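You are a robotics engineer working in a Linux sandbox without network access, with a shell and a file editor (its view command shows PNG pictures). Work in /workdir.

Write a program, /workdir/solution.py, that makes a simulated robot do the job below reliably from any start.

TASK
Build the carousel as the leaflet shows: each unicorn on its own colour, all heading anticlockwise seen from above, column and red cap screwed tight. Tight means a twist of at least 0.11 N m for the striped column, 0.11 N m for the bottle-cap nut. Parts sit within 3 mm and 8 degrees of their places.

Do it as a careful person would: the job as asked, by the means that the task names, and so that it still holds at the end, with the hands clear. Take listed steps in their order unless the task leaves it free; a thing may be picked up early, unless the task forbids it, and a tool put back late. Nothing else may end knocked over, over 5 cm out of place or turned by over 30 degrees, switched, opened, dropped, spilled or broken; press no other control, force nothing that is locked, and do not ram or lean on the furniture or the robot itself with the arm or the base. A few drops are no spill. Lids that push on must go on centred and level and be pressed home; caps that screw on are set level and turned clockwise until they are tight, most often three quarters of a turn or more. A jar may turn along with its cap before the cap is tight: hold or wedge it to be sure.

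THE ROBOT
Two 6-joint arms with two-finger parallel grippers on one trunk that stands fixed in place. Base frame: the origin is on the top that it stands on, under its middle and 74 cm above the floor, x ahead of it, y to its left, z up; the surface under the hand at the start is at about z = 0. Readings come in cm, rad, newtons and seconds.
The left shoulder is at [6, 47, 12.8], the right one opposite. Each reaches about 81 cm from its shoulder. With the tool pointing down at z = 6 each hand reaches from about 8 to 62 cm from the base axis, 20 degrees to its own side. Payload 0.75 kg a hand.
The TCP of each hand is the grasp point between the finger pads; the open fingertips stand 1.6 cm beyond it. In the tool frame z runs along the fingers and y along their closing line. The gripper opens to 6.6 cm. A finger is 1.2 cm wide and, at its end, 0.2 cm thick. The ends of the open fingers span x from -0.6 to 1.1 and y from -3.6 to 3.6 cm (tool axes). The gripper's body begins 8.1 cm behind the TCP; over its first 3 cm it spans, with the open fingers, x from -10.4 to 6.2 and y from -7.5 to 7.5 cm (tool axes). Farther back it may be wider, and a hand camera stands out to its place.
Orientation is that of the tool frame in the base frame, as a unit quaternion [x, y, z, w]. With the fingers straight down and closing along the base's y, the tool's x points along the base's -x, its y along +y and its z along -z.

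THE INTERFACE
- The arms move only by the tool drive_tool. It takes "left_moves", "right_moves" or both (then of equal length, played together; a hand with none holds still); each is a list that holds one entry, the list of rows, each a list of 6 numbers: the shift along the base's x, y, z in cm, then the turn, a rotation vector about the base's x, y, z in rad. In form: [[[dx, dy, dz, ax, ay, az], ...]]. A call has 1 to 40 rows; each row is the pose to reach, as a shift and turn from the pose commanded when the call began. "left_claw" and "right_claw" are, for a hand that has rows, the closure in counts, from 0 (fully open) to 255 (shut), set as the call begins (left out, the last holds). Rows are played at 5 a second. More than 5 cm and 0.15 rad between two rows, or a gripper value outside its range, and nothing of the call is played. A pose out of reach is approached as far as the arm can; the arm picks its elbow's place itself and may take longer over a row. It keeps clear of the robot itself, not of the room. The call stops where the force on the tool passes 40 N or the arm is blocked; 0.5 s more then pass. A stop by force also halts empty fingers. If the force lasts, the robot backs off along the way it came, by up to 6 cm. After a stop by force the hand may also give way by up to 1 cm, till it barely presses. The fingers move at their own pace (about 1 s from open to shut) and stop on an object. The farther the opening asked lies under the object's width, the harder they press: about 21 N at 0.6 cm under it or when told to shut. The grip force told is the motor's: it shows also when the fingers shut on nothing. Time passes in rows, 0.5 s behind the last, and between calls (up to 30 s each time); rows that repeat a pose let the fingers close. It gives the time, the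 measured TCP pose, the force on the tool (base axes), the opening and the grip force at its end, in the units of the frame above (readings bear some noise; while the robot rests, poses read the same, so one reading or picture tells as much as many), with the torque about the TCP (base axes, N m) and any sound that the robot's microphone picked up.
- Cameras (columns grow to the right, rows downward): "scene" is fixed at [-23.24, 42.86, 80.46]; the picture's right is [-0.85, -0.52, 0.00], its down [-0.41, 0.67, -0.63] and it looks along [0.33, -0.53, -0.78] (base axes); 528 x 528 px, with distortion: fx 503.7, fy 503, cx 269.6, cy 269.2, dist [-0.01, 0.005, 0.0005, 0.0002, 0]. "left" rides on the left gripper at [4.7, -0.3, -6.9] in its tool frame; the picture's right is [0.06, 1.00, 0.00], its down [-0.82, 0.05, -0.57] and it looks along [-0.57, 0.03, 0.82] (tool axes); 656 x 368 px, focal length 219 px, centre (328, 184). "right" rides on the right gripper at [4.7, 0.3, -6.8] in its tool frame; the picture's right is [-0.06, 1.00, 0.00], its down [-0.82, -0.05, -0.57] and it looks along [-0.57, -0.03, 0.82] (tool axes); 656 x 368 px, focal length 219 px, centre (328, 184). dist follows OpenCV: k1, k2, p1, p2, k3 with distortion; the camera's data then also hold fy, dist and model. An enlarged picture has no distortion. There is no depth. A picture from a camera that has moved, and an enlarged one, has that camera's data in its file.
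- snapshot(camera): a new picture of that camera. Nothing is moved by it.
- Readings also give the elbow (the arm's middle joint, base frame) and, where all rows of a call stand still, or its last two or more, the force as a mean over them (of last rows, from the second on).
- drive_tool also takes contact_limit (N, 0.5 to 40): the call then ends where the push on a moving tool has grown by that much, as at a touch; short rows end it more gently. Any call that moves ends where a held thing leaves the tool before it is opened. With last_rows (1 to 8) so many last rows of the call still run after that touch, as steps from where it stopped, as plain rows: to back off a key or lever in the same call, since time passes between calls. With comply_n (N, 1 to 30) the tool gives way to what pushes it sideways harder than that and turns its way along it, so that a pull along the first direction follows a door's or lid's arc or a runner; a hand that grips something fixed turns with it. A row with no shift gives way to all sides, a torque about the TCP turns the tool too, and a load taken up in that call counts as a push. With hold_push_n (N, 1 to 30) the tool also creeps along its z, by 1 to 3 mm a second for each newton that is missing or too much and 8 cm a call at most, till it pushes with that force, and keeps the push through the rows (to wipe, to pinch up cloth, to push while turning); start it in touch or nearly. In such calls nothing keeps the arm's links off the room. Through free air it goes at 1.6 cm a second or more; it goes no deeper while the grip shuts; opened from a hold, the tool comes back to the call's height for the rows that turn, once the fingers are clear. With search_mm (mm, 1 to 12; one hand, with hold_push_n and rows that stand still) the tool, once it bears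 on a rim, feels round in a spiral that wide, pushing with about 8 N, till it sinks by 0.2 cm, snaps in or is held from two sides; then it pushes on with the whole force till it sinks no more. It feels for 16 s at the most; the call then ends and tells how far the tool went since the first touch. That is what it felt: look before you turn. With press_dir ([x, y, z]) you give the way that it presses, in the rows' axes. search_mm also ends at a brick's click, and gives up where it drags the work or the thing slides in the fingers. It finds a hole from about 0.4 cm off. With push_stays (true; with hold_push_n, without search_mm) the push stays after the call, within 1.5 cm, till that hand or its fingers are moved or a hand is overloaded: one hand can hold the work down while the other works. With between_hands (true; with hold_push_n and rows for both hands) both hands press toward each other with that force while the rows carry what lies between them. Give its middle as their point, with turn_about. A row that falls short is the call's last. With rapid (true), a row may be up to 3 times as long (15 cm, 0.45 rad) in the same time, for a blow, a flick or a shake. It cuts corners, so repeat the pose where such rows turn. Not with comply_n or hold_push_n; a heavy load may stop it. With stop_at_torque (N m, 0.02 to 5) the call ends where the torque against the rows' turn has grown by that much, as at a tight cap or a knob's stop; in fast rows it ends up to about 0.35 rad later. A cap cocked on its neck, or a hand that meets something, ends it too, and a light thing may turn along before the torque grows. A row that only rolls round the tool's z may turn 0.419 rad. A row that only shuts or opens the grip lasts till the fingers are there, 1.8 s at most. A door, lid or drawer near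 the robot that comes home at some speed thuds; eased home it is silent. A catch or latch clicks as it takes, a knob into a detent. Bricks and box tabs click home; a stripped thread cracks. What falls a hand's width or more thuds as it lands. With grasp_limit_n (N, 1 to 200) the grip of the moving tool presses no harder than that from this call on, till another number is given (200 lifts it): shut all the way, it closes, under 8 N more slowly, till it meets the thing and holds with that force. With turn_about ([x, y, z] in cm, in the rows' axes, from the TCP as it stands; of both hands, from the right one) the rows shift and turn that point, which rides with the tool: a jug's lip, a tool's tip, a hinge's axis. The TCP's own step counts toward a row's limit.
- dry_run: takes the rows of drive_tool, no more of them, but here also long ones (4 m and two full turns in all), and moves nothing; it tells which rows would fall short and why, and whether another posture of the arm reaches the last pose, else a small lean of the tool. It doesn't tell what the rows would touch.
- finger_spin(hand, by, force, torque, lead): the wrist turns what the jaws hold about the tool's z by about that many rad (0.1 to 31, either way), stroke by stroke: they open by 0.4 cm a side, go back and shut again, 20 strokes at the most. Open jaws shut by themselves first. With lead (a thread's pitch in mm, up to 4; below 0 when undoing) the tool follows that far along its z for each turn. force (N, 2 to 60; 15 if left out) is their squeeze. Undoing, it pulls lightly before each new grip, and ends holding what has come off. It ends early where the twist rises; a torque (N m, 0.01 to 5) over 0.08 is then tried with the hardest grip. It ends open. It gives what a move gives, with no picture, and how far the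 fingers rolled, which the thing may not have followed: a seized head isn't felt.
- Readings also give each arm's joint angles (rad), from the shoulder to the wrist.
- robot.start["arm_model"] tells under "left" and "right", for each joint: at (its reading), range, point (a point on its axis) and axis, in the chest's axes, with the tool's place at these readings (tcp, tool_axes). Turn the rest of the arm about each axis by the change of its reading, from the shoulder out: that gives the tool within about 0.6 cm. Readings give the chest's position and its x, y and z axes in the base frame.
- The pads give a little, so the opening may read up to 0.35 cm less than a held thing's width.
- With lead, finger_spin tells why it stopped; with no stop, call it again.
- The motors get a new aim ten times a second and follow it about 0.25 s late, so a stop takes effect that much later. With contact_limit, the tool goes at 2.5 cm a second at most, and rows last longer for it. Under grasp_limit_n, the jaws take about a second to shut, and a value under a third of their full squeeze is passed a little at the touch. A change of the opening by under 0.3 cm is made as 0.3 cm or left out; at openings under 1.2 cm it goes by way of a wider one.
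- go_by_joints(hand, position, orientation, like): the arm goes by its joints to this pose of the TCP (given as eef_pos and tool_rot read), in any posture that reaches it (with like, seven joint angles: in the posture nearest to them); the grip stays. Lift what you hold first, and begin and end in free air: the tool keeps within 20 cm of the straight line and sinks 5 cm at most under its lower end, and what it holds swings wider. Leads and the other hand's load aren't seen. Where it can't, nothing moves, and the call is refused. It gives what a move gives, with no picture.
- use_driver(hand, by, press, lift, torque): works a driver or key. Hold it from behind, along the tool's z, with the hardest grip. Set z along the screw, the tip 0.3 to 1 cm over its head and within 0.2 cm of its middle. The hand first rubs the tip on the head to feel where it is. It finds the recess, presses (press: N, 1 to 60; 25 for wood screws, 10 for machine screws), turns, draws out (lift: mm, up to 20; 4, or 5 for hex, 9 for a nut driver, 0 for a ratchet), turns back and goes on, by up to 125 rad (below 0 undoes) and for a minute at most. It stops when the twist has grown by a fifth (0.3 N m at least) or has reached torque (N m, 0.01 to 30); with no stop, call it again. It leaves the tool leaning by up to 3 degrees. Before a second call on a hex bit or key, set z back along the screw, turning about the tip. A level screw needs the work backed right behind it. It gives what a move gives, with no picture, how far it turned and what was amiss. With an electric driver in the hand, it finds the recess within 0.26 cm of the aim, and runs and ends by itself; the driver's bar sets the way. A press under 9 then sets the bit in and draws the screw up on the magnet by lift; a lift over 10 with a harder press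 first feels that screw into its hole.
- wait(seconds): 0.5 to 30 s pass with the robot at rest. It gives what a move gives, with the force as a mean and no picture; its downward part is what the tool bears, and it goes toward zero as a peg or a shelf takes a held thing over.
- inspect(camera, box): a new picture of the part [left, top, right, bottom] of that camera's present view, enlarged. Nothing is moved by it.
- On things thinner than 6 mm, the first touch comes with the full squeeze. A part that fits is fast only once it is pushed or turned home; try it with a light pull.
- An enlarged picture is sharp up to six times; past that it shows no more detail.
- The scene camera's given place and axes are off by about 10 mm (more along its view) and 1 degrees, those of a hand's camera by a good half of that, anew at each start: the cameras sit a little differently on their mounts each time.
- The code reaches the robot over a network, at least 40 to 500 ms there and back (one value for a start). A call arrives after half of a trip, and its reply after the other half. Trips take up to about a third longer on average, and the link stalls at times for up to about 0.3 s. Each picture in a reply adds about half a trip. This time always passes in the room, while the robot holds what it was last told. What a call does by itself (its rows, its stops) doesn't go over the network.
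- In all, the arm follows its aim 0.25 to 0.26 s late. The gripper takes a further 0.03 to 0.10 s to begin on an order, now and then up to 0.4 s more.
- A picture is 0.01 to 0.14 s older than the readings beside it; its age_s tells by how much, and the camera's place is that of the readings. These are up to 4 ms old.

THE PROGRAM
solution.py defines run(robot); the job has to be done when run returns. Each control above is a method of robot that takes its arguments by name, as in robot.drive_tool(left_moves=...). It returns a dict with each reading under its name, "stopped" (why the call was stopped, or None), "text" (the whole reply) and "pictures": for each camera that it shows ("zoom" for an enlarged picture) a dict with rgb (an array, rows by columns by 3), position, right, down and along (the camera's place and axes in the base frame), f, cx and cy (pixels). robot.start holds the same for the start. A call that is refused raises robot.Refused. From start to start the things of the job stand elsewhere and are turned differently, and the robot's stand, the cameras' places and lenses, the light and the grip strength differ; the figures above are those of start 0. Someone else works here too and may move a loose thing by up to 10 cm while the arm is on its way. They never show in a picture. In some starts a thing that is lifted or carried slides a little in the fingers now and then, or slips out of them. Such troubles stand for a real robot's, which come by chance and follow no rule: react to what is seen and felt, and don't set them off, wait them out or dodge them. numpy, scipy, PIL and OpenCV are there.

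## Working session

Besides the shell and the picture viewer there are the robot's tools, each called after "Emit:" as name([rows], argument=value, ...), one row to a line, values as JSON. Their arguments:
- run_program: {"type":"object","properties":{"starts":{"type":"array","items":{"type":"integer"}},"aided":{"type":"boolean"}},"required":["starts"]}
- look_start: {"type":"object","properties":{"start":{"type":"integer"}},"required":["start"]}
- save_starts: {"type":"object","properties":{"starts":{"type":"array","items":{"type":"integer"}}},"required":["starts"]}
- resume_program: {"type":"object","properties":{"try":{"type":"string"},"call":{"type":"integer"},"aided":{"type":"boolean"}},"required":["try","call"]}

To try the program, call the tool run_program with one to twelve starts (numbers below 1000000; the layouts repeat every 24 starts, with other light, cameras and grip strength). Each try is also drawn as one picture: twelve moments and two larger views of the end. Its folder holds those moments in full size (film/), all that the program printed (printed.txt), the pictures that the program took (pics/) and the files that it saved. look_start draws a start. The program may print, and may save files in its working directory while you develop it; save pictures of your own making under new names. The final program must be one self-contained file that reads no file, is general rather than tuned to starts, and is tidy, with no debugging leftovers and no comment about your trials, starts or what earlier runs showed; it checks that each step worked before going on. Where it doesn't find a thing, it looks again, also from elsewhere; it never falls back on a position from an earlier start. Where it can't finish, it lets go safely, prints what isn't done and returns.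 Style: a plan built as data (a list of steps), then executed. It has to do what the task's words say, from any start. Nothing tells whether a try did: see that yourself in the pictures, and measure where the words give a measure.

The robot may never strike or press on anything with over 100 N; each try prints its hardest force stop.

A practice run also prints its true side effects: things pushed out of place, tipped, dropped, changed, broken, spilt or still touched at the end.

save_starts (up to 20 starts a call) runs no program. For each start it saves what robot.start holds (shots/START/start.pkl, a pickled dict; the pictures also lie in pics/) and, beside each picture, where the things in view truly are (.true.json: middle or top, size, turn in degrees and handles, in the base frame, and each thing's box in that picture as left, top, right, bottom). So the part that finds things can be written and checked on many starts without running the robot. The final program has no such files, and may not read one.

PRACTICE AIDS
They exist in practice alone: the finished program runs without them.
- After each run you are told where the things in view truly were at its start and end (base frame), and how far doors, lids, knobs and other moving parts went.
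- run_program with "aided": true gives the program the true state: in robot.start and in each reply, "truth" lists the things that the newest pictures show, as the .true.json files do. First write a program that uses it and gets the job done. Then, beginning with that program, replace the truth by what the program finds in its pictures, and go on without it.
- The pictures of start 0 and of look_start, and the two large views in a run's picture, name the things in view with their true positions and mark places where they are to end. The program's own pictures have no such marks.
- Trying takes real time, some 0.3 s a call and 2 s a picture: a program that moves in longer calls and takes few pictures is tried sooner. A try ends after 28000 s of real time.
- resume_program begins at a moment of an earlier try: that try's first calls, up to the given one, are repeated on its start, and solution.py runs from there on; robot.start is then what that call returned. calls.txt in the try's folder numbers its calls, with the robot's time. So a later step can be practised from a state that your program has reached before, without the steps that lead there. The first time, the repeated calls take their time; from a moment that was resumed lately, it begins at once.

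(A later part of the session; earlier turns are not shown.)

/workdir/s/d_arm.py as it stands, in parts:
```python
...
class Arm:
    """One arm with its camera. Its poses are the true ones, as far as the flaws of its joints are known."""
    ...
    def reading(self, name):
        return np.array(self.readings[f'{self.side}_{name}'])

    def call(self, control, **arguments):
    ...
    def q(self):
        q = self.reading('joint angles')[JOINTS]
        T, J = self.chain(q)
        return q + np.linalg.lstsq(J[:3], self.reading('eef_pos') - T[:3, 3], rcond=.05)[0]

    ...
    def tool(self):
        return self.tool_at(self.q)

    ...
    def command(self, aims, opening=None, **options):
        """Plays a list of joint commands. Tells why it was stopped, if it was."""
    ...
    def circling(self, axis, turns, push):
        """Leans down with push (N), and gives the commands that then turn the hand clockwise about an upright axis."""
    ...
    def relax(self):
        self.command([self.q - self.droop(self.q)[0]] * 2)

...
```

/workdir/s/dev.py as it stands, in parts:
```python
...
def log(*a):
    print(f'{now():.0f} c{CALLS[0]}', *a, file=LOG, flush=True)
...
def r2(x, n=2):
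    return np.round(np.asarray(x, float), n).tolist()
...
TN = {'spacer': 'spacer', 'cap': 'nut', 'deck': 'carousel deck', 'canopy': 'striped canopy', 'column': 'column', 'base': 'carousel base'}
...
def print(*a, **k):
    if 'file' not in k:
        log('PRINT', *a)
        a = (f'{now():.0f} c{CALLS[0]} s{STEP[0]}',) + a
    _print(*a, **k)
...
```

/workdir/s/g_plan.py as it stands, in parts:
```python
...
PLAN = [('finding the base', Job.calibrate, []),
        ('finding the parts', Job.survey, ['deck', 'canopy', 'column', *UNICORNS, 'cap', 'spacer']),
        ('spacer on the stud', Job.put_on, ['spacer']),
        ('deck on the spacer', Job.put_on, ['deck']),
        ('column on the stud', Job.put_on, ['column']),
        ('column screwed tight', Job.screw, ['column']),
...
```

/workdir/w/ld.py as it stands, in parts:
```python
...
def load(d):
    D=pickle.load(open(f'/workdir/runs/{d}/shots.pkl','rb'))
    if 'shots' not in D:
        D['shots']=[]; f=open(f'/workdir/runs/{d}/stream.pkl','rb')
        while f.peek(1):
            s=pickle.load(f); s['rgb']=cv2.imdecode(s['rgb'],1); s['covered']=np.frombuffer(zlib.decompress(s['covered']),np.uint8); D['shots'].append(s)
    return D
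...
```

```bash
cd /workdir; for d in runs/063_*; do echo "== $d"; grep -hE "find_mount|leaning|nudge|wring|PRINT|STOPPED" $d/log.txt | grep -v "against the rows\|torque" | cut -c1-170; done
```

```text
== runs/063_start128
12 c9 find_mount 0.99 [4.65, -0.86, -6.3] 
46 c27 find_mount 0.99 [6.2, 0.24, -7.57] 
490 c221 wring 0.21 [(-0.01, 2.793), (0.21, 2.754), (0.21, 2.709), (0.0, 2.709)]
825 c386 leaning left pi [0.2, -0.1] ye [-4.6, -0.2] gr [-4.7, -0.0] bl [4.7, -0.0] pu [0.2, 0.3] -> []  
1064 c505 wring 0.23 [(-0.03, -2.787), (0.33, -2.759), (0.23, -2.705), (0.0, -2.704)]
1084 c514 PRINT The carousel is built.
1084 c514 PRINT wall 1426 peak MB 169
== runs/063_start131
13 c9 find_mount 1.00 [4.83, -0.35, -7.98] 
50 c27 find_mount 0.99 [5.42, 0.01, -6.93] 
516 c234 wring 0.3 [(0.05, 2.796), (0.17, 2.758), (0.19, 2.705), (0.2, 2.66), (0.15, 2.608), (0.1, 2.557), (0.14, 2.499), (0.21, 2.454), (0.18, 2.41), (0.3, 2.36), (0.31,
900 c405 leaning right pi [4.7, 0.2] ye [-4.7, -0.1] gr [-4.7, -0.1] bl [-0.2, 0.2] pu [4.3, 0.1] -> []  
1149 c526 wring 0.22 [(0.02, -2.789), (0.14, -2.756), (0.09, -2.7), (0.03, -2.641), (0.22, -2.602), (0.22, -2.553), (-0.0, -2.553)]
1169 c535 PRINT The carousel is built.
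1169 c535 PRINT wall 1541 peak MB 171
== runs/063_start132
15 c9 find_mount 0.97 [5.45, -0.18, -7.23] 
76 c33 find_mount 1.00 [5.23, 1.16, -7.28] 
605 c232 wring 0.21 [(-0.05, 2.793), (0.15, 2.758), (0.17, 2.707), (0.2, 2.658), (0.24, 2.604), (0.21, 2.559), (-0.03, 2.557)]
1010 c389 leaning right pi [-0.0, 0.0] ye [-4.6, -0.0] gr [4.4, -0.4] bl [-0.0, -0.2] pu [0.1, 0.0] -> []  
1083 c419 PRINT Trouble: the cap is not where it was.
1289 c509 wring 0.21 [(-0.01, 2.787), (0.16, 2.752), (-0.01, 2.686), (0.16, 2.651), (0.21, 2.604), (0.25, 2.553), (0.02, 2.553)]
1314 c518 PRINT The carousel is built.
1314 c518 PRINT wall 1655 peak MB 183
== runs/063_start133
13 c9 find_mount 0.99 [5.11, -0.11, -7.8] 
53 c29 find_mount 0.98 [4.59, -0.23, -5.79] 
476 c199 wring 0.24 [(0.05, 2.8), (0.24, 2.766), (0.28, 2.721), (0.02, 2.721)]
850 c367 leaning right pi [4.8, -0.1] ye [-4.7, -0.0] gr [4.6, -0.3] bl [0.4, -0.1] pu [4.6, 0.1] -> []  
1094 c493 wring 0.08 [(-0.03, -2.793), (0.05, -2.745), (0.03, -2.695), (0.09, -2.646), (0.07, -2.599), (0.07, -2.548), (0.06, -2.499), (0.07, -2.449), (0.06, -2.398), (0.
1120 c511 wring 0.43 [(-0.01, -2.784), (0.1, -2.742), (0.15, -2.695), (0.08, -2.642), (0.08, -2.59), (0.07, -2.538), (0.43, -2.508), (0.43, -2.461), (0.01, -2.459)]
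1141 c520 PRINT The carousel is built.
1141 c520 PRINT wall 1594 peak MB 171
== runs/063_start134
13 c9 find_mount 0.97 [4.94, 0.2, -7.6] 
48 c27 find_mount 1.00 [5.11, 0.52, -7.75] 
443 c203 wring 0.23 [(-0.03, 2.791), (0.07, 2.747), (-0.0, 2.69), (0.07, 2.648), (0.16, 2.609), (0.25, 2.56), (0.14, 2.503), (0.16, 2.456), (0.21, 2.4), (0.08, 2.344), (0
805 c364 leaning right pi [0.0, 0.0] ye [-4.6, -0.0] gr [-4.3, -0.3] bl [-0.0, 0.0] pu [0.0, 0.1] -> []  
1086 c508 wring 0.23 [(-0.03, -2.789), (0.06, -2.751), (0.07, -2.7), (0.06, -2.649), (0.08, -2.597), (0.09, -2.548), (0.09, -2.494), (0.07, -2.447), (0.21, -2.402), (0.19
1105 c516 PRINT The carousel is built.
1105 c516 PRINT wall 1556 peak MB 170
== runs/063_start135
19 c10 find_mount 1.00 [4.82, -0.28, -7.19] 
68 c32 find_mount 1.00 [4.53, 0.88, -5.7] 
466 c194 wring 0.25 [(-0.01, 2.796), (0.28, 2.763), (0.25, 2.714), (0.02, 2.712)]
837 c353 leaning right pi [4.4, 2.9] ye [-0.1, 4.5] gr [4.5, 0.1] bl [-4.7, -0.0] pu [0.3, 0.5] -> ['pink', 'yellow']  
859 c360 nudge left pink unicorn 0
878 c367 nudge right yellow unicorn 0
886 c371 leaning right pi [4.3, 0.1] ye [-0.1, -0.0] gr [4.6, -0.0] bl [-4.7, -0.0] pu [0.3, 0.4] -> []  
1131 c483 wring 0.52 [(-0.01, 2.791), (0.52, 2.775), (0.64, 2.73), (0.07, 2.728)]
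1154 c492 PRINT The carousel is built.
1154 c492 PRINT wall 1472 peak MB 171
== runs/063_start136
12 c9 find_mount 0.97 [4.77, -0.19, -6.03] 
47 c27 find_mount 1.00 [5.05, 0.43, -7.07] 
438 c195 wring 0.23 [(0.06, 2.793), (0.24, 2.761), (0.23, 2.714), (0.01, 2.714)]
794 c365 leaning right pi [4.8, 0.0] ye [-0.0, -0.3] gr [0.5, -0.2] bl [-0.0, 0.2] pu [0.1, -0.1] -> []  
1020 c480 wring 0.24 [(0.03, -2.8), (0.07, -2.759), (0.24, -2.719), (0.36, -2.679), (0.1, -2.679)]
1040 c489 PRINT The carousel is built.
1040 c489 PRINT wall 1406 peak MB 169
== runs/063_start137
12 c9 find_mount 0.96 [4.87, 0.02, -7.38] 
54 c29 find_mount 0.99 [4.27, 0.0, -6.81] 
449 c205 wring 0.22 [(-0.07, 2.794), (0.2, 2.761), (0.23, 2.716), (0.22, 2.662), (0.0, 2.662)]
823 c377 leaning right pi [4.7, 0.0] ye [-0.1, 0.1] gr [-0.0, -0.2] bl [-0.2, -0.1] pu [4.7, 0.2] -> []  
1060 c500 wring 0.32 [(0.01, -2.793), (0.05, -2.752), (0.01, -2.702), (0.32, -2.669), (0.51, -2.628), (0.05, -2.63)]
1079 c509 PRINT The carousel is built.
1079 c509 PRINT wall 1417 peak MB 169
== runs/063_start138
12 c9 find_mount 0.91 [5.15, -0.22, -6.4] 
57 c31 find_mount 1.00 [4.5, 0.84, -6.52] 
450 c206 wring 0.21 [(0.02, 2.786), (0.21, 2.749), (0.22, 2.7), (0.0, 2.7)]
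826 c383 leaning right pi [-4.6, -0.1] ye [4.8, -0.0] gr [-0.2, -0.3] bl [0.1, 3.9] pu [-4.6, -0.2] -> ['blue']  
846 c390 nudge left blue unicorn 0
851 c394 leaning left pi [-4.5, 0.0] ye [4.0, -0.2] gr [-0.2, -0.2] bl [0.0, 0.1] pu [-4.7, 0.1] -> []  
1061 c503 wring 0.33 [(-0.03, -2.775), (0.01, -2.731), (0.16, -2.686), (0.33, -2.655), (0.53, -2.611), (0.12, -2.611)]
1082 c512 PRINT The carousel is built.
1082 c512 PRINT wall 1451 peak MB 169
== runs/063_start139
13 c9 find_mount 1.00 [4.39, -0.41, -6.59] 
52 c27 find_mount 0.99 [4.6, 0.62, -6.34] 
494 c209 wring 0.22 [(-0.02, 2.796), (0.06, 2.758), (0.17, 2.712), (0.19, 2.658), (0.22, 2.611), (0.24, 2.564), (-0.04, 2.562)]
863 c366 leaning right pi [-0.2, 0.0] ye [-4.8, -0.0] gr [-4.6, -0.2] bl [-0.1, -0.1] pu [0.1, 0.0] -> []  
1105 c476 wring 0.35 [(-0.02, -2.782), (0.03, -2.742), (0.1, -2.69), (0.35, -2.663), (0.58, -2.618), (0.08, -2.618)]
1128 c485 PRINT The carousel is built.
1128 c485 PRINT wall 1533 peak MB 170
== runs/063_start140
15 c9 find_mount 1.00 [5.09, -0.49, -6.74] 
55 c27 find_mount 1.00 [5.07, 0.96, -6.82] 
499 c200 wring 0.22 [(-0.01, 2.786), (0.05, 2.742), (-0.0, 2.686), (0.04, 2.642), (0.15, 2.595), (0.16, 2.55), (0.2, 2.501), (0.19, 2.45), (0.22, 2.4), (0.22, 2.351), (0.
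892 c365 leaning right pi [-4.7, -0.2] ye [4.7, -0.1] gr [0.2, -0.0] bl [4.4, -0.0] pu [4.5, -0.0] -> []  
1172 c491 wring 0.26 [(-0.01, 2.796), (0.11, 2.754), (-0.0, 2.702), (0.15, 2.658), (0.11, 2.608), (0.12, 2.559), (0.1, 2.503), (0.11, 2.457), (0.26, 2.412), (0.32, 2.372)
1192 c499 PRINT The carousel is built.
1192 c499 PRINT wall 1587 peak MB 170
== runs/063_start141
12 c9 find_mount 1.00 [4.53, -0.68, -6.13] 
47 c27 find_mount 1.00 [5.89, 0.03, -7.7] 
449 c204 wring 0.2 [(-0.06, 2.793), (0.14, 2.758), (0.19, 2.707), (0.14, 2.658), (0.21, 2.609), (0.2, 2.562), (0.01, 2.562)]
838 c390 leaning right pi [-4.6, -0.1] ye [4.7, 0.1] gr [-4.7, -0.2] bl [4.9, 4.0] pu [0.1, 4.5] -> ['blue', 'purple']  
858 c397 nudge left blue unicorn 0
873 c403 nudge left purple unicorn 0
882 c407 leaning left pi [-4.6, -0.0] ye [4.3, -0.2] gr [-4.6, -0.1] bl [4.7, -0.1] pu [-0.1, 0.6] -> []  
1126 c530 wring 0.21 [(0.08, -2.794), (0.11, -2.747), (0.1, -2.7), (0.06, -2.653), (0.07, -2.601), (0.08, -2.552), (0.12, -2.501), (0.19, -2.459), (0.46, -2.424), (0.21, 
1147 c539 PRINT The carousel is built.
1147 c539 PRINT wall 1630 peak MB 171
```

```bash
cd /workdir; ls w | tr '\n' ' '; cat s/mk.sh s/res.sh; grep -l -i "torque\|wring" w/*.py; cp -r s/[a-g]_*.py s/dev.py /tmp/ 2>/dev/null; mkdir -p s/old/v063; cp s/[a-g]_*.py s/dev.py s/old/v063/; for d in runs/05[78]_* runs/06[23]_*; do grep -h " wring " $d/log.txt; done | cut -d' ' -f4- | sed 's/, -\?[0-9]\.[0-9]*)//g; s/[(,]//g' | awk 'NF>9' | cut -c1-170
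```

```text
a.png b.png b1.py b2.py b3.py b4.py bundle.py c1.py c2.py c3.py c4.py cal.py cal011.pkl e58.py ev.py f1.py f2.py fake.py g1.py g2.py g3.py g4.py id.py k1.py lay.py lb.py ld.py lib0.py m0.png m1.png m2.png m3.png mkset.py mock mock.py mock_more.py mont.py mounts.npy o1.txt o3.txt poses011.pkl prof.py rf.py shapes.py st.py stats.py strokes.py t.py t1.py t1.txt t10.py t11.py t12.py t13.py t14.py t15.py t16.py t17.py t18.py t19.py t2.py t20.py t21.py t22.py t23.py t24.py t25.py t3.py t30.py t31.py t4.py t5.py t6.py t7.py t8.py t9.py tr.py v.py vis.py vv.py x_lean.py x_step.py x_until.py z.py #!/bin/sh
cd /workdir/s; cat [a-z]_*.py "$@" > ../solution.py; python3 -m py_compile ../solution.py
#!/bin/sh
# res.sh RUN CALL exp.py
cd /workdir/s; python3 - "$1" "$2" <<'PY'
import pickle,sys,base64
D=pickle.load(open(f'/workdir/runs/{sys.argv[1]}/shots.pkl','rb')); n=int(sys.argv[2])
open('res.py','w').write('RES = %r\n'%base64.b64encode(pickle.dumps((D['start'],D['states'][n],n))))
PY
./mk.sh dev.py res.py $3
w/c4.py
w/mock.py
w/t25.py
0.07 [-0.0 0.08 0.04 0.04 0.03 0.08 0.05 0.04 0.06 0.07 0.09 0.03 0.05 0.04 0.06 0.06 0.07 0.05 0.06 0.06 0.05 0.03 0.01 0.08 0.02]
0.23 [0.01 0.16 0.15 0.16 0.2 0.17 0.13 0.23 0.26 -0.01]
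0.21 [0.0 0.07 0.19 0.32 0.14 0.17 0.2 0.15 0.21 0.47 -0.01]
0.27 [-0.02 0.11 0.13 0.24 0.05 0.13 0.1 0.14 0.07 0.11 0.15 0.27 0.4 -0.12]
0.09 [0.06 0.06 0.05 0.09 0.07 0.07 0.08 0.09 0.08 0.09 0.02 0.06 0.05 0.07 0.07 0.06 0.14 0.02 0.05 0.09 0.2 0.09 0.06 0.07 0.04]
0.3 [-0.04 0.04 0.09 0.09 0.1 0.03 0.07 0.18 0.2 0.17 0.3 0.47 0.03]
0.21 [-0.02 0.07 0.11 0.16 0.16 0.14 0.22 0.21 -0.01]
0.31 [0.02 0.08 0.19 0.21 0.17 0.1 0.12 0.31 0.39 0.0]
0.08 [0.05 0.09 0.05 0.03 0.05 0.09 0.02 0.01 0.02 0.06 0.04 0.03 0.01 0.05 0.03 0.04 0.04 0.06 0.05 0.06 0.02 0.08 0.09 0.07 0.01]
0.23 [0.0 0.19 0.18 0.12 0.02 0.07 0.13 0.23 0.24 0.03]
0.23 [-0.02 0.11 0.12 0.09 0.09 0.15 0.18 0.23 0.29 0.03]
0.26 [0.03 0.06 0.1 0.07 0.15 0.18 0.26 0.42 0.07]
0.38 [-0.02 0.05 0.06 0.29 0.19 0.12 0.11 0.15 0.38 0.58 0.06]
0.23 [0.05 0.21 0.16 0.16 0.1 0.03 0.17 0.23 0.28 -0.01]
0.28 [0.03 0.04 0.03 0.04 0.12 0.11 0.1 0.1 0.28 0.47 0.01]
0.32 [0.02 0.25 0.2 0.08 0.03 0.17 0.32 0.47 0.05]
0.23 [0.0 0.1 0.1 0.09 0.18 0.18 0.23 0.26 0.04]
0.26 [-0.0 0.1 0.19 0.21 0.1 0.08 0.18 0.26 0.52 -0.0]
0.24 [-0.08 0.2 0.16 0.07 0.13 0.24 0.16 0.15 0.24 0.34 0.06]
0.23 [-0.01 0.24 0.19 0.19 0.19 0.17 0.22 0.2 0.26 0.23 0.07]
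0.09 [0.01 0.05 0.03 0.05 0.04 0.05 0.06 0.04 0.08 0.07 0.07 0.07 0.06 0.06 0.05 0.12 0.07 0.09 0.09 0.07 0.05 0.08 0.1 0.08 -0.0]
0.24 [0.01 0.19 0.19 0.24 0.17 0.17 0.19 0.18 0.12 0.17 0.24 0.24 -0.04]
0.26 [0.05 0.09 0.1 0.09 0.14 0.2 0.11 0.16 0.26 0.3 0.01]
0.27 [0.02 0.27 0.17 0.18 0.14 0.09 0.1 0.17 0.27 0.28 0.01]
0.22 [0.04 0.09 0.07 0.07 0.11 0.19 0.19 0.22 0.29 0.03]
0.3 [0.05 0.17 0.19 0.2 0.15 0.1 0.14 0.21 0.18 0.3 0.31 0.03]
0.08 [-0.03 0.05 0.03 0.09 0.07 0.07 0.06 0.07 0.06 0.05 0.09 0.08 0.04 0.02 0.09 0.08 0.07 0.01 0.06 0.07 0.03 0.05 0.04 0.03 -0.02]
0.43 [-0.01 0.1 0.15 0.08 0.08 0.07 0.43 0.43 0.01]
0.23 [-0.03 0.07 -0.0 0.07 0.16 0.25 0.14 0.16 0.21 0.08 0.07 0.11 0.18 0.29 0.23 0.0]
0.23 [-0.03 0.06 0.07 0.06 0.08 0.09 0.09 0.07 0.21 0.19 0.13 -0.01 0.17 0.23 0.38 0.04]
0.22 [-0.01 0.05 -0.0 0.04 0.15 0.16 0.2 0.19 0.22 0.22 0.03]
0.26 [-0.01 0.11 -0.0 0.15 0.11 0.12 0.1 0.11 0.26 0.32 0.01]
0.21 [0.08 0.11 0.1 0.06 0.07 0.08 0.12 0.19 0.46 0.21 0.09]
```

```bash
cd /workdir/w; for f in c4.py t25.py strokes.py x_step.py; do echo "--- $f"; cat $f; done; ls -d ../runs/* | sed 's/.*runs.//; s/_start.*//' | uniq -c | awk '{printf "%s:%s ",$2,$1}'
```

```text
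--- c4.py
from cal import *
from lib0 import angles,Kin
from scipy.optimize import least_squares
import shapes
exec(open('c3.py').read().split('items=[]')[0])
DECK.update(t=.46,ro=6.694,gap=.037,rh=1.385,rb=5.37,zb=1.62,bl=.786,bw=.5,sl=.468,sw=.2,rhole=.44,zhole=1.89)
for d in ('007_start1','007_start4'):
    D=load(d);S=D['shots']
    for h in ('left','right'):
        M=mount_of([s for s in S if s['cam']==h and s['tag']=='claw']); K=Kin(D['start']['arm_model'][h],np.array(D['start']['chest position']))
        obs=[]
        tb=np.array(truth(D,'carousel base')['centre'])*[1,1,0]; tr=truth(D,'carousel deck'); td=np.array(tr['centre'])-[0,0,1]
        for i in ([0,1,2,3,4,11,13,15,17,19] if h=='left' else [22,24,26,32,34,36,38,40]):
            vs=[mounted(S[i],M)]+([mounted(S[i+1],M)] if i>10 else [])
            shape,t,R=(base_shape,tb,np.eye(3)) if i<30 else (deck_shape,td,rz(tr['yaw']-90))
            rng=np.random.default_rng(0); best=None
            for k in range(30):
                r=fit(vs[:1],shape,R,t+rng.normal(size=3)*[1.2,1.2,.7],(2,.08),(12,8,4,2))
                r['sc']=r['found'][0][1][3].sum()*r['share'] if r['found'] else 0
                if best is None or r['sc']>best['sc']: best=r
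                if r['share']>.9: break
            r=fit(vs,shape,best['R'],best['t'],(2,.2),(6,4,3,2))
            if r['share']>.8: obs.append((i,S[i]['q'],S[i]['pose'],r,t,R))
        def torques(q):
            tcp,R,J=K.fk(q); X=J[3:].T; 
            # point masses: tool and wrist
            g=np.array([0,0,-1.]); com=tcp-R[:,2]*12-R[:,0]*1.0
            return np.array([J[:3,i]@g+np.cross(X[i],com-tcp)@g for i in range(6)])/40
        def res(x,mode,show=False):
            out=[]
            for i,q,(p,R),r,t,Rt in obs:
                dq=x[:6].copy()
                if mode>0: dq+=x[6:12]*torques(q)
                p0,R0,_=K.fk(q); p1,R1,_=K.fk(q+dq); E=R1@R0.T
                tt=E@(r['t']-p0)+p1+x[12:15]*(mode>1); RR=E@r['R']
                e=np.r_[(tt-t)/.1,np.degrees(RR[:2,2])/.3]
                out.append(e)
                if show: print('  ',i,np.round(tt-t,2),np.degrees(RR[:2,2]).round(2),'' if i<30 else np.degrees(Rot.from_matrix(RR@Rt.T).as_rotvec()[2]).round(1))
            return np.concatenate(out+[x[:12]/.03,x[12:]/.5])
        for mode in (0,1):
            x=least_squares(res,np.zeros(15),args=(mode,)).x
            print(d,h,mode,np.degrees(x[:12]).round(2),x[12:].round(2)); res(x,mode,mode==1); print('  rms',np.sqrt(np.mean(res(x,mode)[:-15]**2)).round(2))
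--- t25.py
import glob,re,numpy as np
for d in sorted(glob.glob('/workdir/runs/05[78]_*')):
    L=open(d+'/log.txt').read(); L=L[L.index('== cap screwed'):]; s=''; last=None
    for l in L.split('\n'):
        if ' regrip [' in l:
            p=np.array(eval(re.search(r'\[.*?\]',l)[0]))[:2]
            s+=f' {np.linalg.norm(p-last)*10:.1f}' if last is not None else ' .'; last=p
        if 'STOPPED' in l: s+=' S'
        if ' wring ' in l: s+=' W'+l.split()[3]
        if ' take ' in l: s+=' '+l.split()[3][0]
    print(d[-8:],s)
--- strokes.py
exec(open('/workdir/w/lb.py').read())
for d in sorted(glob.glob(f'/workdir/runs/{sys.argv[1]}_*')):
    D=load(os.path.basename(d)); out={}
    for s in D['shots']:
        if s['tag']=='refit' and s['truth']:
            for n in ('cap','column'):
                if n in s['built'] and not any(x in s['built'] for x in (['pink unicorn','green unicorn','yellow unicorn','purple unicorn','blue unicorn'] if n=='column' else [])) and s['opening']>3 and s['tool'][2,3]>12 and norm((s['tool'][:3,3]-s['parts']['base'][:3,3])[:2])<2:
                    t={k:[x for x in s['truth'] if TN[k] in x['name']] for k in (n,'base','column')}
                    if t[n]: out.setdefault(n,[]).append(f"{t[n][0]['centre'][2]}/{t[n][0]['yaw']:.0f}/"+(f"b{t['base'][0]['yaw']:.0f}" if t['base'] else '')+(f"c{t['column'][0]['yaw']:.0f}" if t['column'] and n=='cap' else ''))
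    for n,v in out.items(): print(d[-2:],n,len(v),' '.join(v))
--- x_step.py

def tr(c, robot):
    seen = {}
    for cam in ('right',):
        for x in robot.snapshot(camera=cam)['truth']:
            seen[x['name']] = x
    d = seen.get('carousel deck')
    s = ' '.join(f"{k[:2]} {seen[k + ' carousel unicorn']['tilt']} {seen[k + ' carousel unicorn']['centre'][:2]}" if k + ' carousel unicorn' in seen else k[:2] + ' -' for k in COLOURS)
    return f"{s} deck {d and (d['centre'], d['yaw'], d['tilt'])}"
def experiment(c):
    self = c
    for part in c.leaning(c.watcher, c.unicorns):
        choices = [(arm.ease(q) + min(room(T), 1.5), arm, prod) for arm in self.arms
                   for room in [self.gauge(arm, 0, [part], False)] for prod in part.prods() for T in [part.T @ prod]
                   for q in [arm.solve(raised(T, 4))] if q is not None and room(T) > .5]
        _, arm, prod = max(choices, key=lambda choice: choice[0])
        before = shifted(prod, (.7, 0, 0))
        self.rest(self.other(arm))
        self.travel(arm, raised(part.T @ before, 4), opening=0)
        self.refit(arm, part)
        arm.settle(part.T @ before, .25)
        log(part.name, arm.side, r2(prod[:3, 0]), tr(c, arm.robot))
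        for x in (.3, .1, -.1, -.3, -.5, -.7, -.9, -.6, -.3, 0, .7):
            arm.slide(part.T @ shifted(prod, (x, 0, 0)), .15)
            log(x, r2((inv(part.T) @ arm.tool)[:3, 3] - prod[:3, 3]), tr(c, arm.robot))
            if x in (.3, -.5):
                c.look(arm, part.frame(1))
        self.rise(arm, 3)
    c.leaning(c.watcher, c.unicorns)
003:1 004:1 005:1 006:1 007:2 008:2 009:1 010:1 011:8 012:2 013:2 014:1 015:1 016:1 017:1 018:1 019:1 020:3 021:1 022:1 023:1 024:1 025:2 026:1 027:1 028:1 029:1 030:1 031:1 032:1 033:1 034:1 035:1 036:1 037:1 038:1 039:1 040:1 041:1 042:1 043:12 044:1 045:1 046:1 047:12 048:1 049:1 050:1 051:1 052:1 053:12 054:12 055:12 056:1 057:12 058:12 059:1 060:1 061:1 062:12 063:12 
```

```bash
cd /workdir; grep -A60 "== column screwed" runs/063_start134/log.txt | cut -c1-230 | head -60; for d in runs/0[0-4]*; do if grep -qs -i "undo\|anticlock\|breakaway\|loosen" $d/solution.py; then echo -n "$d "; fi; done
```

```text
320 c140 == column screwed tight
330 c143 relax F [6.0, -20.3, 17.0] M [-0.19, 0.36, 0.0] open 2.37 [20.91, -4.81, 13.72]
331 c144 spin False -2.78 push 15.00
337 c147 refit column 1x[#43 sh 0.78 sup 113 d [-0.15, -0.14, 0.08] [-0.1, 0.6, 0.0]]
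338 c148 settle n1 [-0.09, -0.1, -0.06] [0.2, -0.1, 0.2]
340 c149 regrip [21.01, -5.12, 6.59] yaw 0.0 tilt [-0.1, 0.0] 
351 c152 relax F [5.7, -19.6, 21.0] M [0.08, 0.32, 0.07] open 2.34 [21.04, -4.89, 13.0]
352 c153 spin False -2.79 push 15.00
357 c156 refit column 1x[#44 sh 0.79 sup 110 d [-0.2, -0.05, 0.33] [-0.3, 0.6, 0.0]]
361 c158 settle n2 [-0.0, -0.01, -0.02] [0.1, 0.2, -0.1]
363 c159 regrip [20.94, -5.01, 6.39] yaw 0.0 tilt [0.2, -0.0] 
374 c162 relax F [2.8, -8.4, 13.9] M [-0.16, 0.2, 0.03] open 2.34 [20.91, -4.73, 12.77]
375 c163 spin False -2.78 push 15.00
380 c166 refit column 1x[#45 sh 0.74 sup 104 d [-0.12, -0.2, 0.32] [-0.5, 0.6, -0.0]]
382 c167 settle n1 [0.04, -0.08, 0.06] [-0.1, -0.1, 0.1]
384 c168 regrip [20.99, -5.06, 6.09] yaw -0.0 tilt [0.0, -0.0] 
394 c171 relax F [-0.1, 6.8, 10.5] M [-0.51, 0.11, 0.01] open 2.34 [20.92, -4.75, 12.67]
395 c172 spin False -2.79 push 15.00
400 c175 refit column 1x[#46 sh 0.76 sup 107 d [-0.14, -0.14, 0.47] [-0.6, 0.6, -0.0]]
402 c176 settle n1 [0.03, -0.03, -0.18] [0.1, -0.0, 0.1]
404 c177 regrip [20.96, -5.05, 6.03] yaw -0.0 tilt [0.1, -0.0] 
415 c180 STOPPED left ['carry_out', 'carry_out', 'screw', 'spin', 'command'] stopped in row 15 (left hand): the torque grew by the amount asked; the commanded pose is now the measured one F [3.2, -14.9, 4.5] M [0.24, 0.06, -0.06] 
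416 c181 relax F [2.9, -13.6, 4.8] M [0.36, 0.12, 0.0] open 2.34 [20.95, -4.86, 12.05]
417 c182 spin True -2.56 push 15.00
422 c185 refit column 2x[#47 sh 0.81 sup 111 d [-0.17, -0.11, 0.38] [-0.1, 0.6, 0.0]]
424 c186 settle n1 [0.02, 0.08, -0.09] [0.1, -0.1, 0.0]
426 c187 regrip [20.99, -5.08, 6.1] yaw 0.0 tilt [-0.0, 0.0] 
442 c202 relax F [-2.2, 10.8, 5.6] M [-0.42, -0.11, 0.23] open 2.34 [21.21, -4.61, 12.25]
443 c203 wring 0.23 [(-0.03, 2.791), (0.07, 2.747), (-0.0, 2.69), (0.07, 2.648), (0.16, 2.609), (0.25, 2.56), (0.14, 2.503), (0.16, 2.456), (0.21, 2.4), (0.08, 2.344), (0.07, 2.295), (0.11, 2.25), (0.18, 2.206), (0.29, 2.161), (0.
456 c209 search deck 1 [0.86, 0.35] [20.95, -4.82, 4.35] yaw -93.1 tilt [-0.1, -0.1] 
459 c210 watch [23.3, -14.3, 15.1] [-0.07, 0.38, -0.92]
459 c211 register True 1x[#49 sh 0.89 sup 267 d [0.0, 0.04, -0.03] [0.0, 0.2, 0.0]]
459 c211 fit_seated 0.89 [-0.05, -0.02, 0.12] [1.5, 0.1, -0.0]
459 c211 check_seat column 1x[#49 sh 0.89 sup 126 d [-0.05, -0.02, 0.12] [1.5, 0.1, -0.0]] [20.95, -4.78, 6.39] yaw -3.1 tilt [0.0, -0.1]  base 
459 c211 == first unicorn on its colour
459 c213 choose 2.7 left green unicorn
466 c216 refit green unicorn 1x[#50 sh 0.82 sup 158 d [0.19, 0.09, 0.43] [-0.5, 0.3, 1.1]]
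472 c219 settle n1 [-0.06, -0.07, 0.11] [-0.2, -0.0, -0.1]
472 c220 refit green unicorn 1x[#51 sh 0.80 sup 115 d [0.01, 0.02, 0.08] [0.2, 0.0, -0.1]]
474 c221 settle n1 [-0.05, -0.09, 0.07] [-0.3, 0.1, 0.2]
476 c222 take left green unicorn grip [-1.43, 0.0, 4.57] [0.45, 0.0, -0.89] F [0.1, 1.3, 0.1] M [-0.06, 0.1, 0.03] open 0.18
487 c226 settle n1 [-0.05, 0.02, 0.01] [0.0, 0.3, -0.0]
491 c227 watch [12.1, -11.0, 13.9] [0.48, 0.38, -0.79]
491 c228 register True 1x[#52 sh 0.88 sup 161 d [0.07, 0.08, 0.13] [0.3, 0.4, 2.2]]
491 c229 register True 1x[#53 sh 0.91 sup 327 d [-0.06, -0.06, -0.05] [-0.3, -0.5, -2.3]]
491 c229 measure 1x[#52,53 sh 0.79 sup 132 d [-0.02, 0.01, 0.0] [-0.1, 0.2, -0.2]] off [-0.13, -0.09, 2.13] [-0.6, -0.3, -2.2]
498 c232 settle n3 [0.02, -0.03, 0.11] [-0.2, -0.1, 0.3]
498 c232 line_up 
503 c233 press_to True to -0.29 at 0.08 F [3.3, -6.9, 2.3] M [0.3, -0.09, 0.12] open 0.18
503 c234 register True 1x[#54 sh 0.89 sup 162 d [0.03, 0.0, -0.03] [0.0, 0.0, 0.5]]
503 c234 gets_home True off [0.06, -0.05, 0.08] [-0.0, 0.1, -0.5]
503 c234 insert [0.06, -0.05, 0.08] [-0.0, 0.1, -0.5] F [3.3, -6.9, 2.3] M [0.3, -0.09, 0.12] open 0.18
508 c237 turn_deck deck [21.2, -4.82, 4.45] yaw -90.4 tilt [0.4, -0.4] h 0.13 F [1.2, -4.7, -0.5] M [0.21, -0.05, 0.08] open 0.18
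523 c242 watch [15.9, -2.2, 13.2] [0.22, 0.03, -0.98]
523 c243 register True 1x[#55 sh 0.87 sup 279 d [-0.23, -0.08, -0.13] [-0.5, -0.4, -2.1]]
523 c243 fit_seated 0.87 [0.03, 0.0, 0.04] [0.0, -0.7, -0.3]
523 c243 check_seat green unicorn 1x[#55 sh 0.87 sup 113 d [0.03, 0.0, 0.04] [0.0, -0.7, -0.3]] [24.3, -0.39, 4.73] yaw 141.5 tilt [0.0, 0.0]  base 
523 c243 == second unicorn on its colour
523 c244 choose 2.7 left yellow unicorn
530 c247 refit yellow unicorn 1x[#56 sh 0.78 sup 135 d [0.05, 0.27, 0.28] [0.3, 1.3, 1.4]]
runs/011_start0 runs/011_start10 runs/011_start13 runs/011_start2 runs/011_start23 runs/011_start3 runs/011_start5 runs/011_start7 runs/012_start13 runs/012_start5 runs/013_start13 runs/013_start5 runs/014_start5 runs/015_start5 runs/016_start5 runs/017_start5 runs/018_start5 runs/019_start5 runs/020_start13 runs/020_start2 runs/020_start5 runs/021_start5 runs/022_start5 runs/023_start13 runs/024_start5 runs/025_start13 runs/025_start5 runs/026_start5 runs/027_start5 runs/028_start5 runs/029_start5 runs/030_start5 runs/031_start5 runs/032_start5 runs/033_start5 runs/034_start5 runs/035_start5 runs/036_start5 runs/037_start5 runs/038_start5 runs/039_start5 runs/040_start5 runs/041_start5 runs/042_start5 runs/043_start25 runs/043_start27 runs/043_start28 runs/043_start30 runs/043_start32 runs/043_start35 runs/043_start37 runs/043_start41 runs/043_start43 runs/043_start44 runs/043_start46 runs/043_start47 runs/044_start2 runs/045_start2 runs/046_start2 runs/047_start24 runs/047_start26 runs/047_start29 runs/047_start31 runs/047_start33 runs/047_start34 runs/047_start36 runs/047_start38 runs/047_start39 runs/047_start40 runs/047_start42 runs/047_start45 runs/048_start26 runs/049_start26 
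```

```bash
cd /workdir/w; cat > x_wring.py <<'EOF'

PLAN[:] = [p for p in PLAN if 'unicorn' not in p[0]]
def yaws(arm):
    seen = {}
    for cam in (arm.side, 'scene'):
        for x in arm.call('snapshot', camera=cam)['truth']:
            seen[x['name']] = x
        if all(any(n in k for k in seen) for n in ('carousel base', 'column', TN[arm.load.name])):
            break
    g = lambda n: next((x for k, x in seen.items() if n in k), None)
    return ' '.join(f"{n[:3]} {x['yaw']} z{x['centre'][2]}" if x else f'{n[:3]} - -' for n in ('nut', 'column', 'carousel base') for x in [g(n)] if n != 'nut' or arm.load.name == 'cap')
def _wring(self, axis, push, wanted):
    twists, done = [0], None
    try:
        aims = self.circling(axis, np.arange(0, 1.7, .05), push)
    except Trouble:
        aims = self.circling(axis, np.arange(0, 1.2, .05), push)
    for aim in aims:
        self.command([aim] * 2)
        twists.append(-self.reading('wrist_torque') @ self.tool[:3, 2])
        now_ = done is None and min(twists[-2:]) > wanted
        done = done or now_ or None
        log('W', self.load.name, f'{twists[-1]:.2f} q {np.degrees(self.q[5]):.1f}', r2(self.reading('wrist_force'), 0), yaws(self), 'NORMAL STOP' * bool(now_))
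        if min(twists[-2:]) > .42:
            break
    self.relax()
    log('W', self.load.name, 'relaxed', yaws(self))
    return np.minimum(twists[1:], twists[:-1]).max()
Arm.wring = _wring
_spin = Arm.spin
def _spin2(self, *a):
    r = _spin(self, *a)
    log('W', self.load.name, 'spun', r, yaws(self))
    return r
Arm.spin = _spin2
EOF
cd ../s; ./mk.sh dev.py ../w/x_wring.py; python - <<'EOF'
import json,glob
f=glob.glob('/workdir/shots/0/**/*.true.json',recursive=True)[0]; print(open(f).read()[:600])
EOF
```

```text
{"time_s": 0.0, "things": [{"name": "carousel base", "centre": [17.3, -3.3, 3.8], "size": [16.0, 16.0, 7.6], "yaw": 42.0, "tilt": 0, "foot_top_z": [0.0, 7.6], "box": [176, 257, 258, 327]}, {"name": "wooden spacer", "centre": [-1.3, 25.5, 1.2], "size": [2.6, 2.6, 1.4], "yaw": 87.0, "tilt": 24, "foot_top_z": [0.0, 2.3], "box": [201, 459, 219, 478]}, {"name": "carousel deck", "centre": [4.5, -29.4, 1.6], "size": [13.8, 13.9, 2.0], "yaw": 94.0, "tilt": 0, "foot_top_z": [0.6, 2.6], "box": [303, 208, 368, 257]}, {"name": "pink carousel unicorn", "centre": [8.5, 24.2, 4.2], "size": [4.8, 0.4, 7.1], "
```

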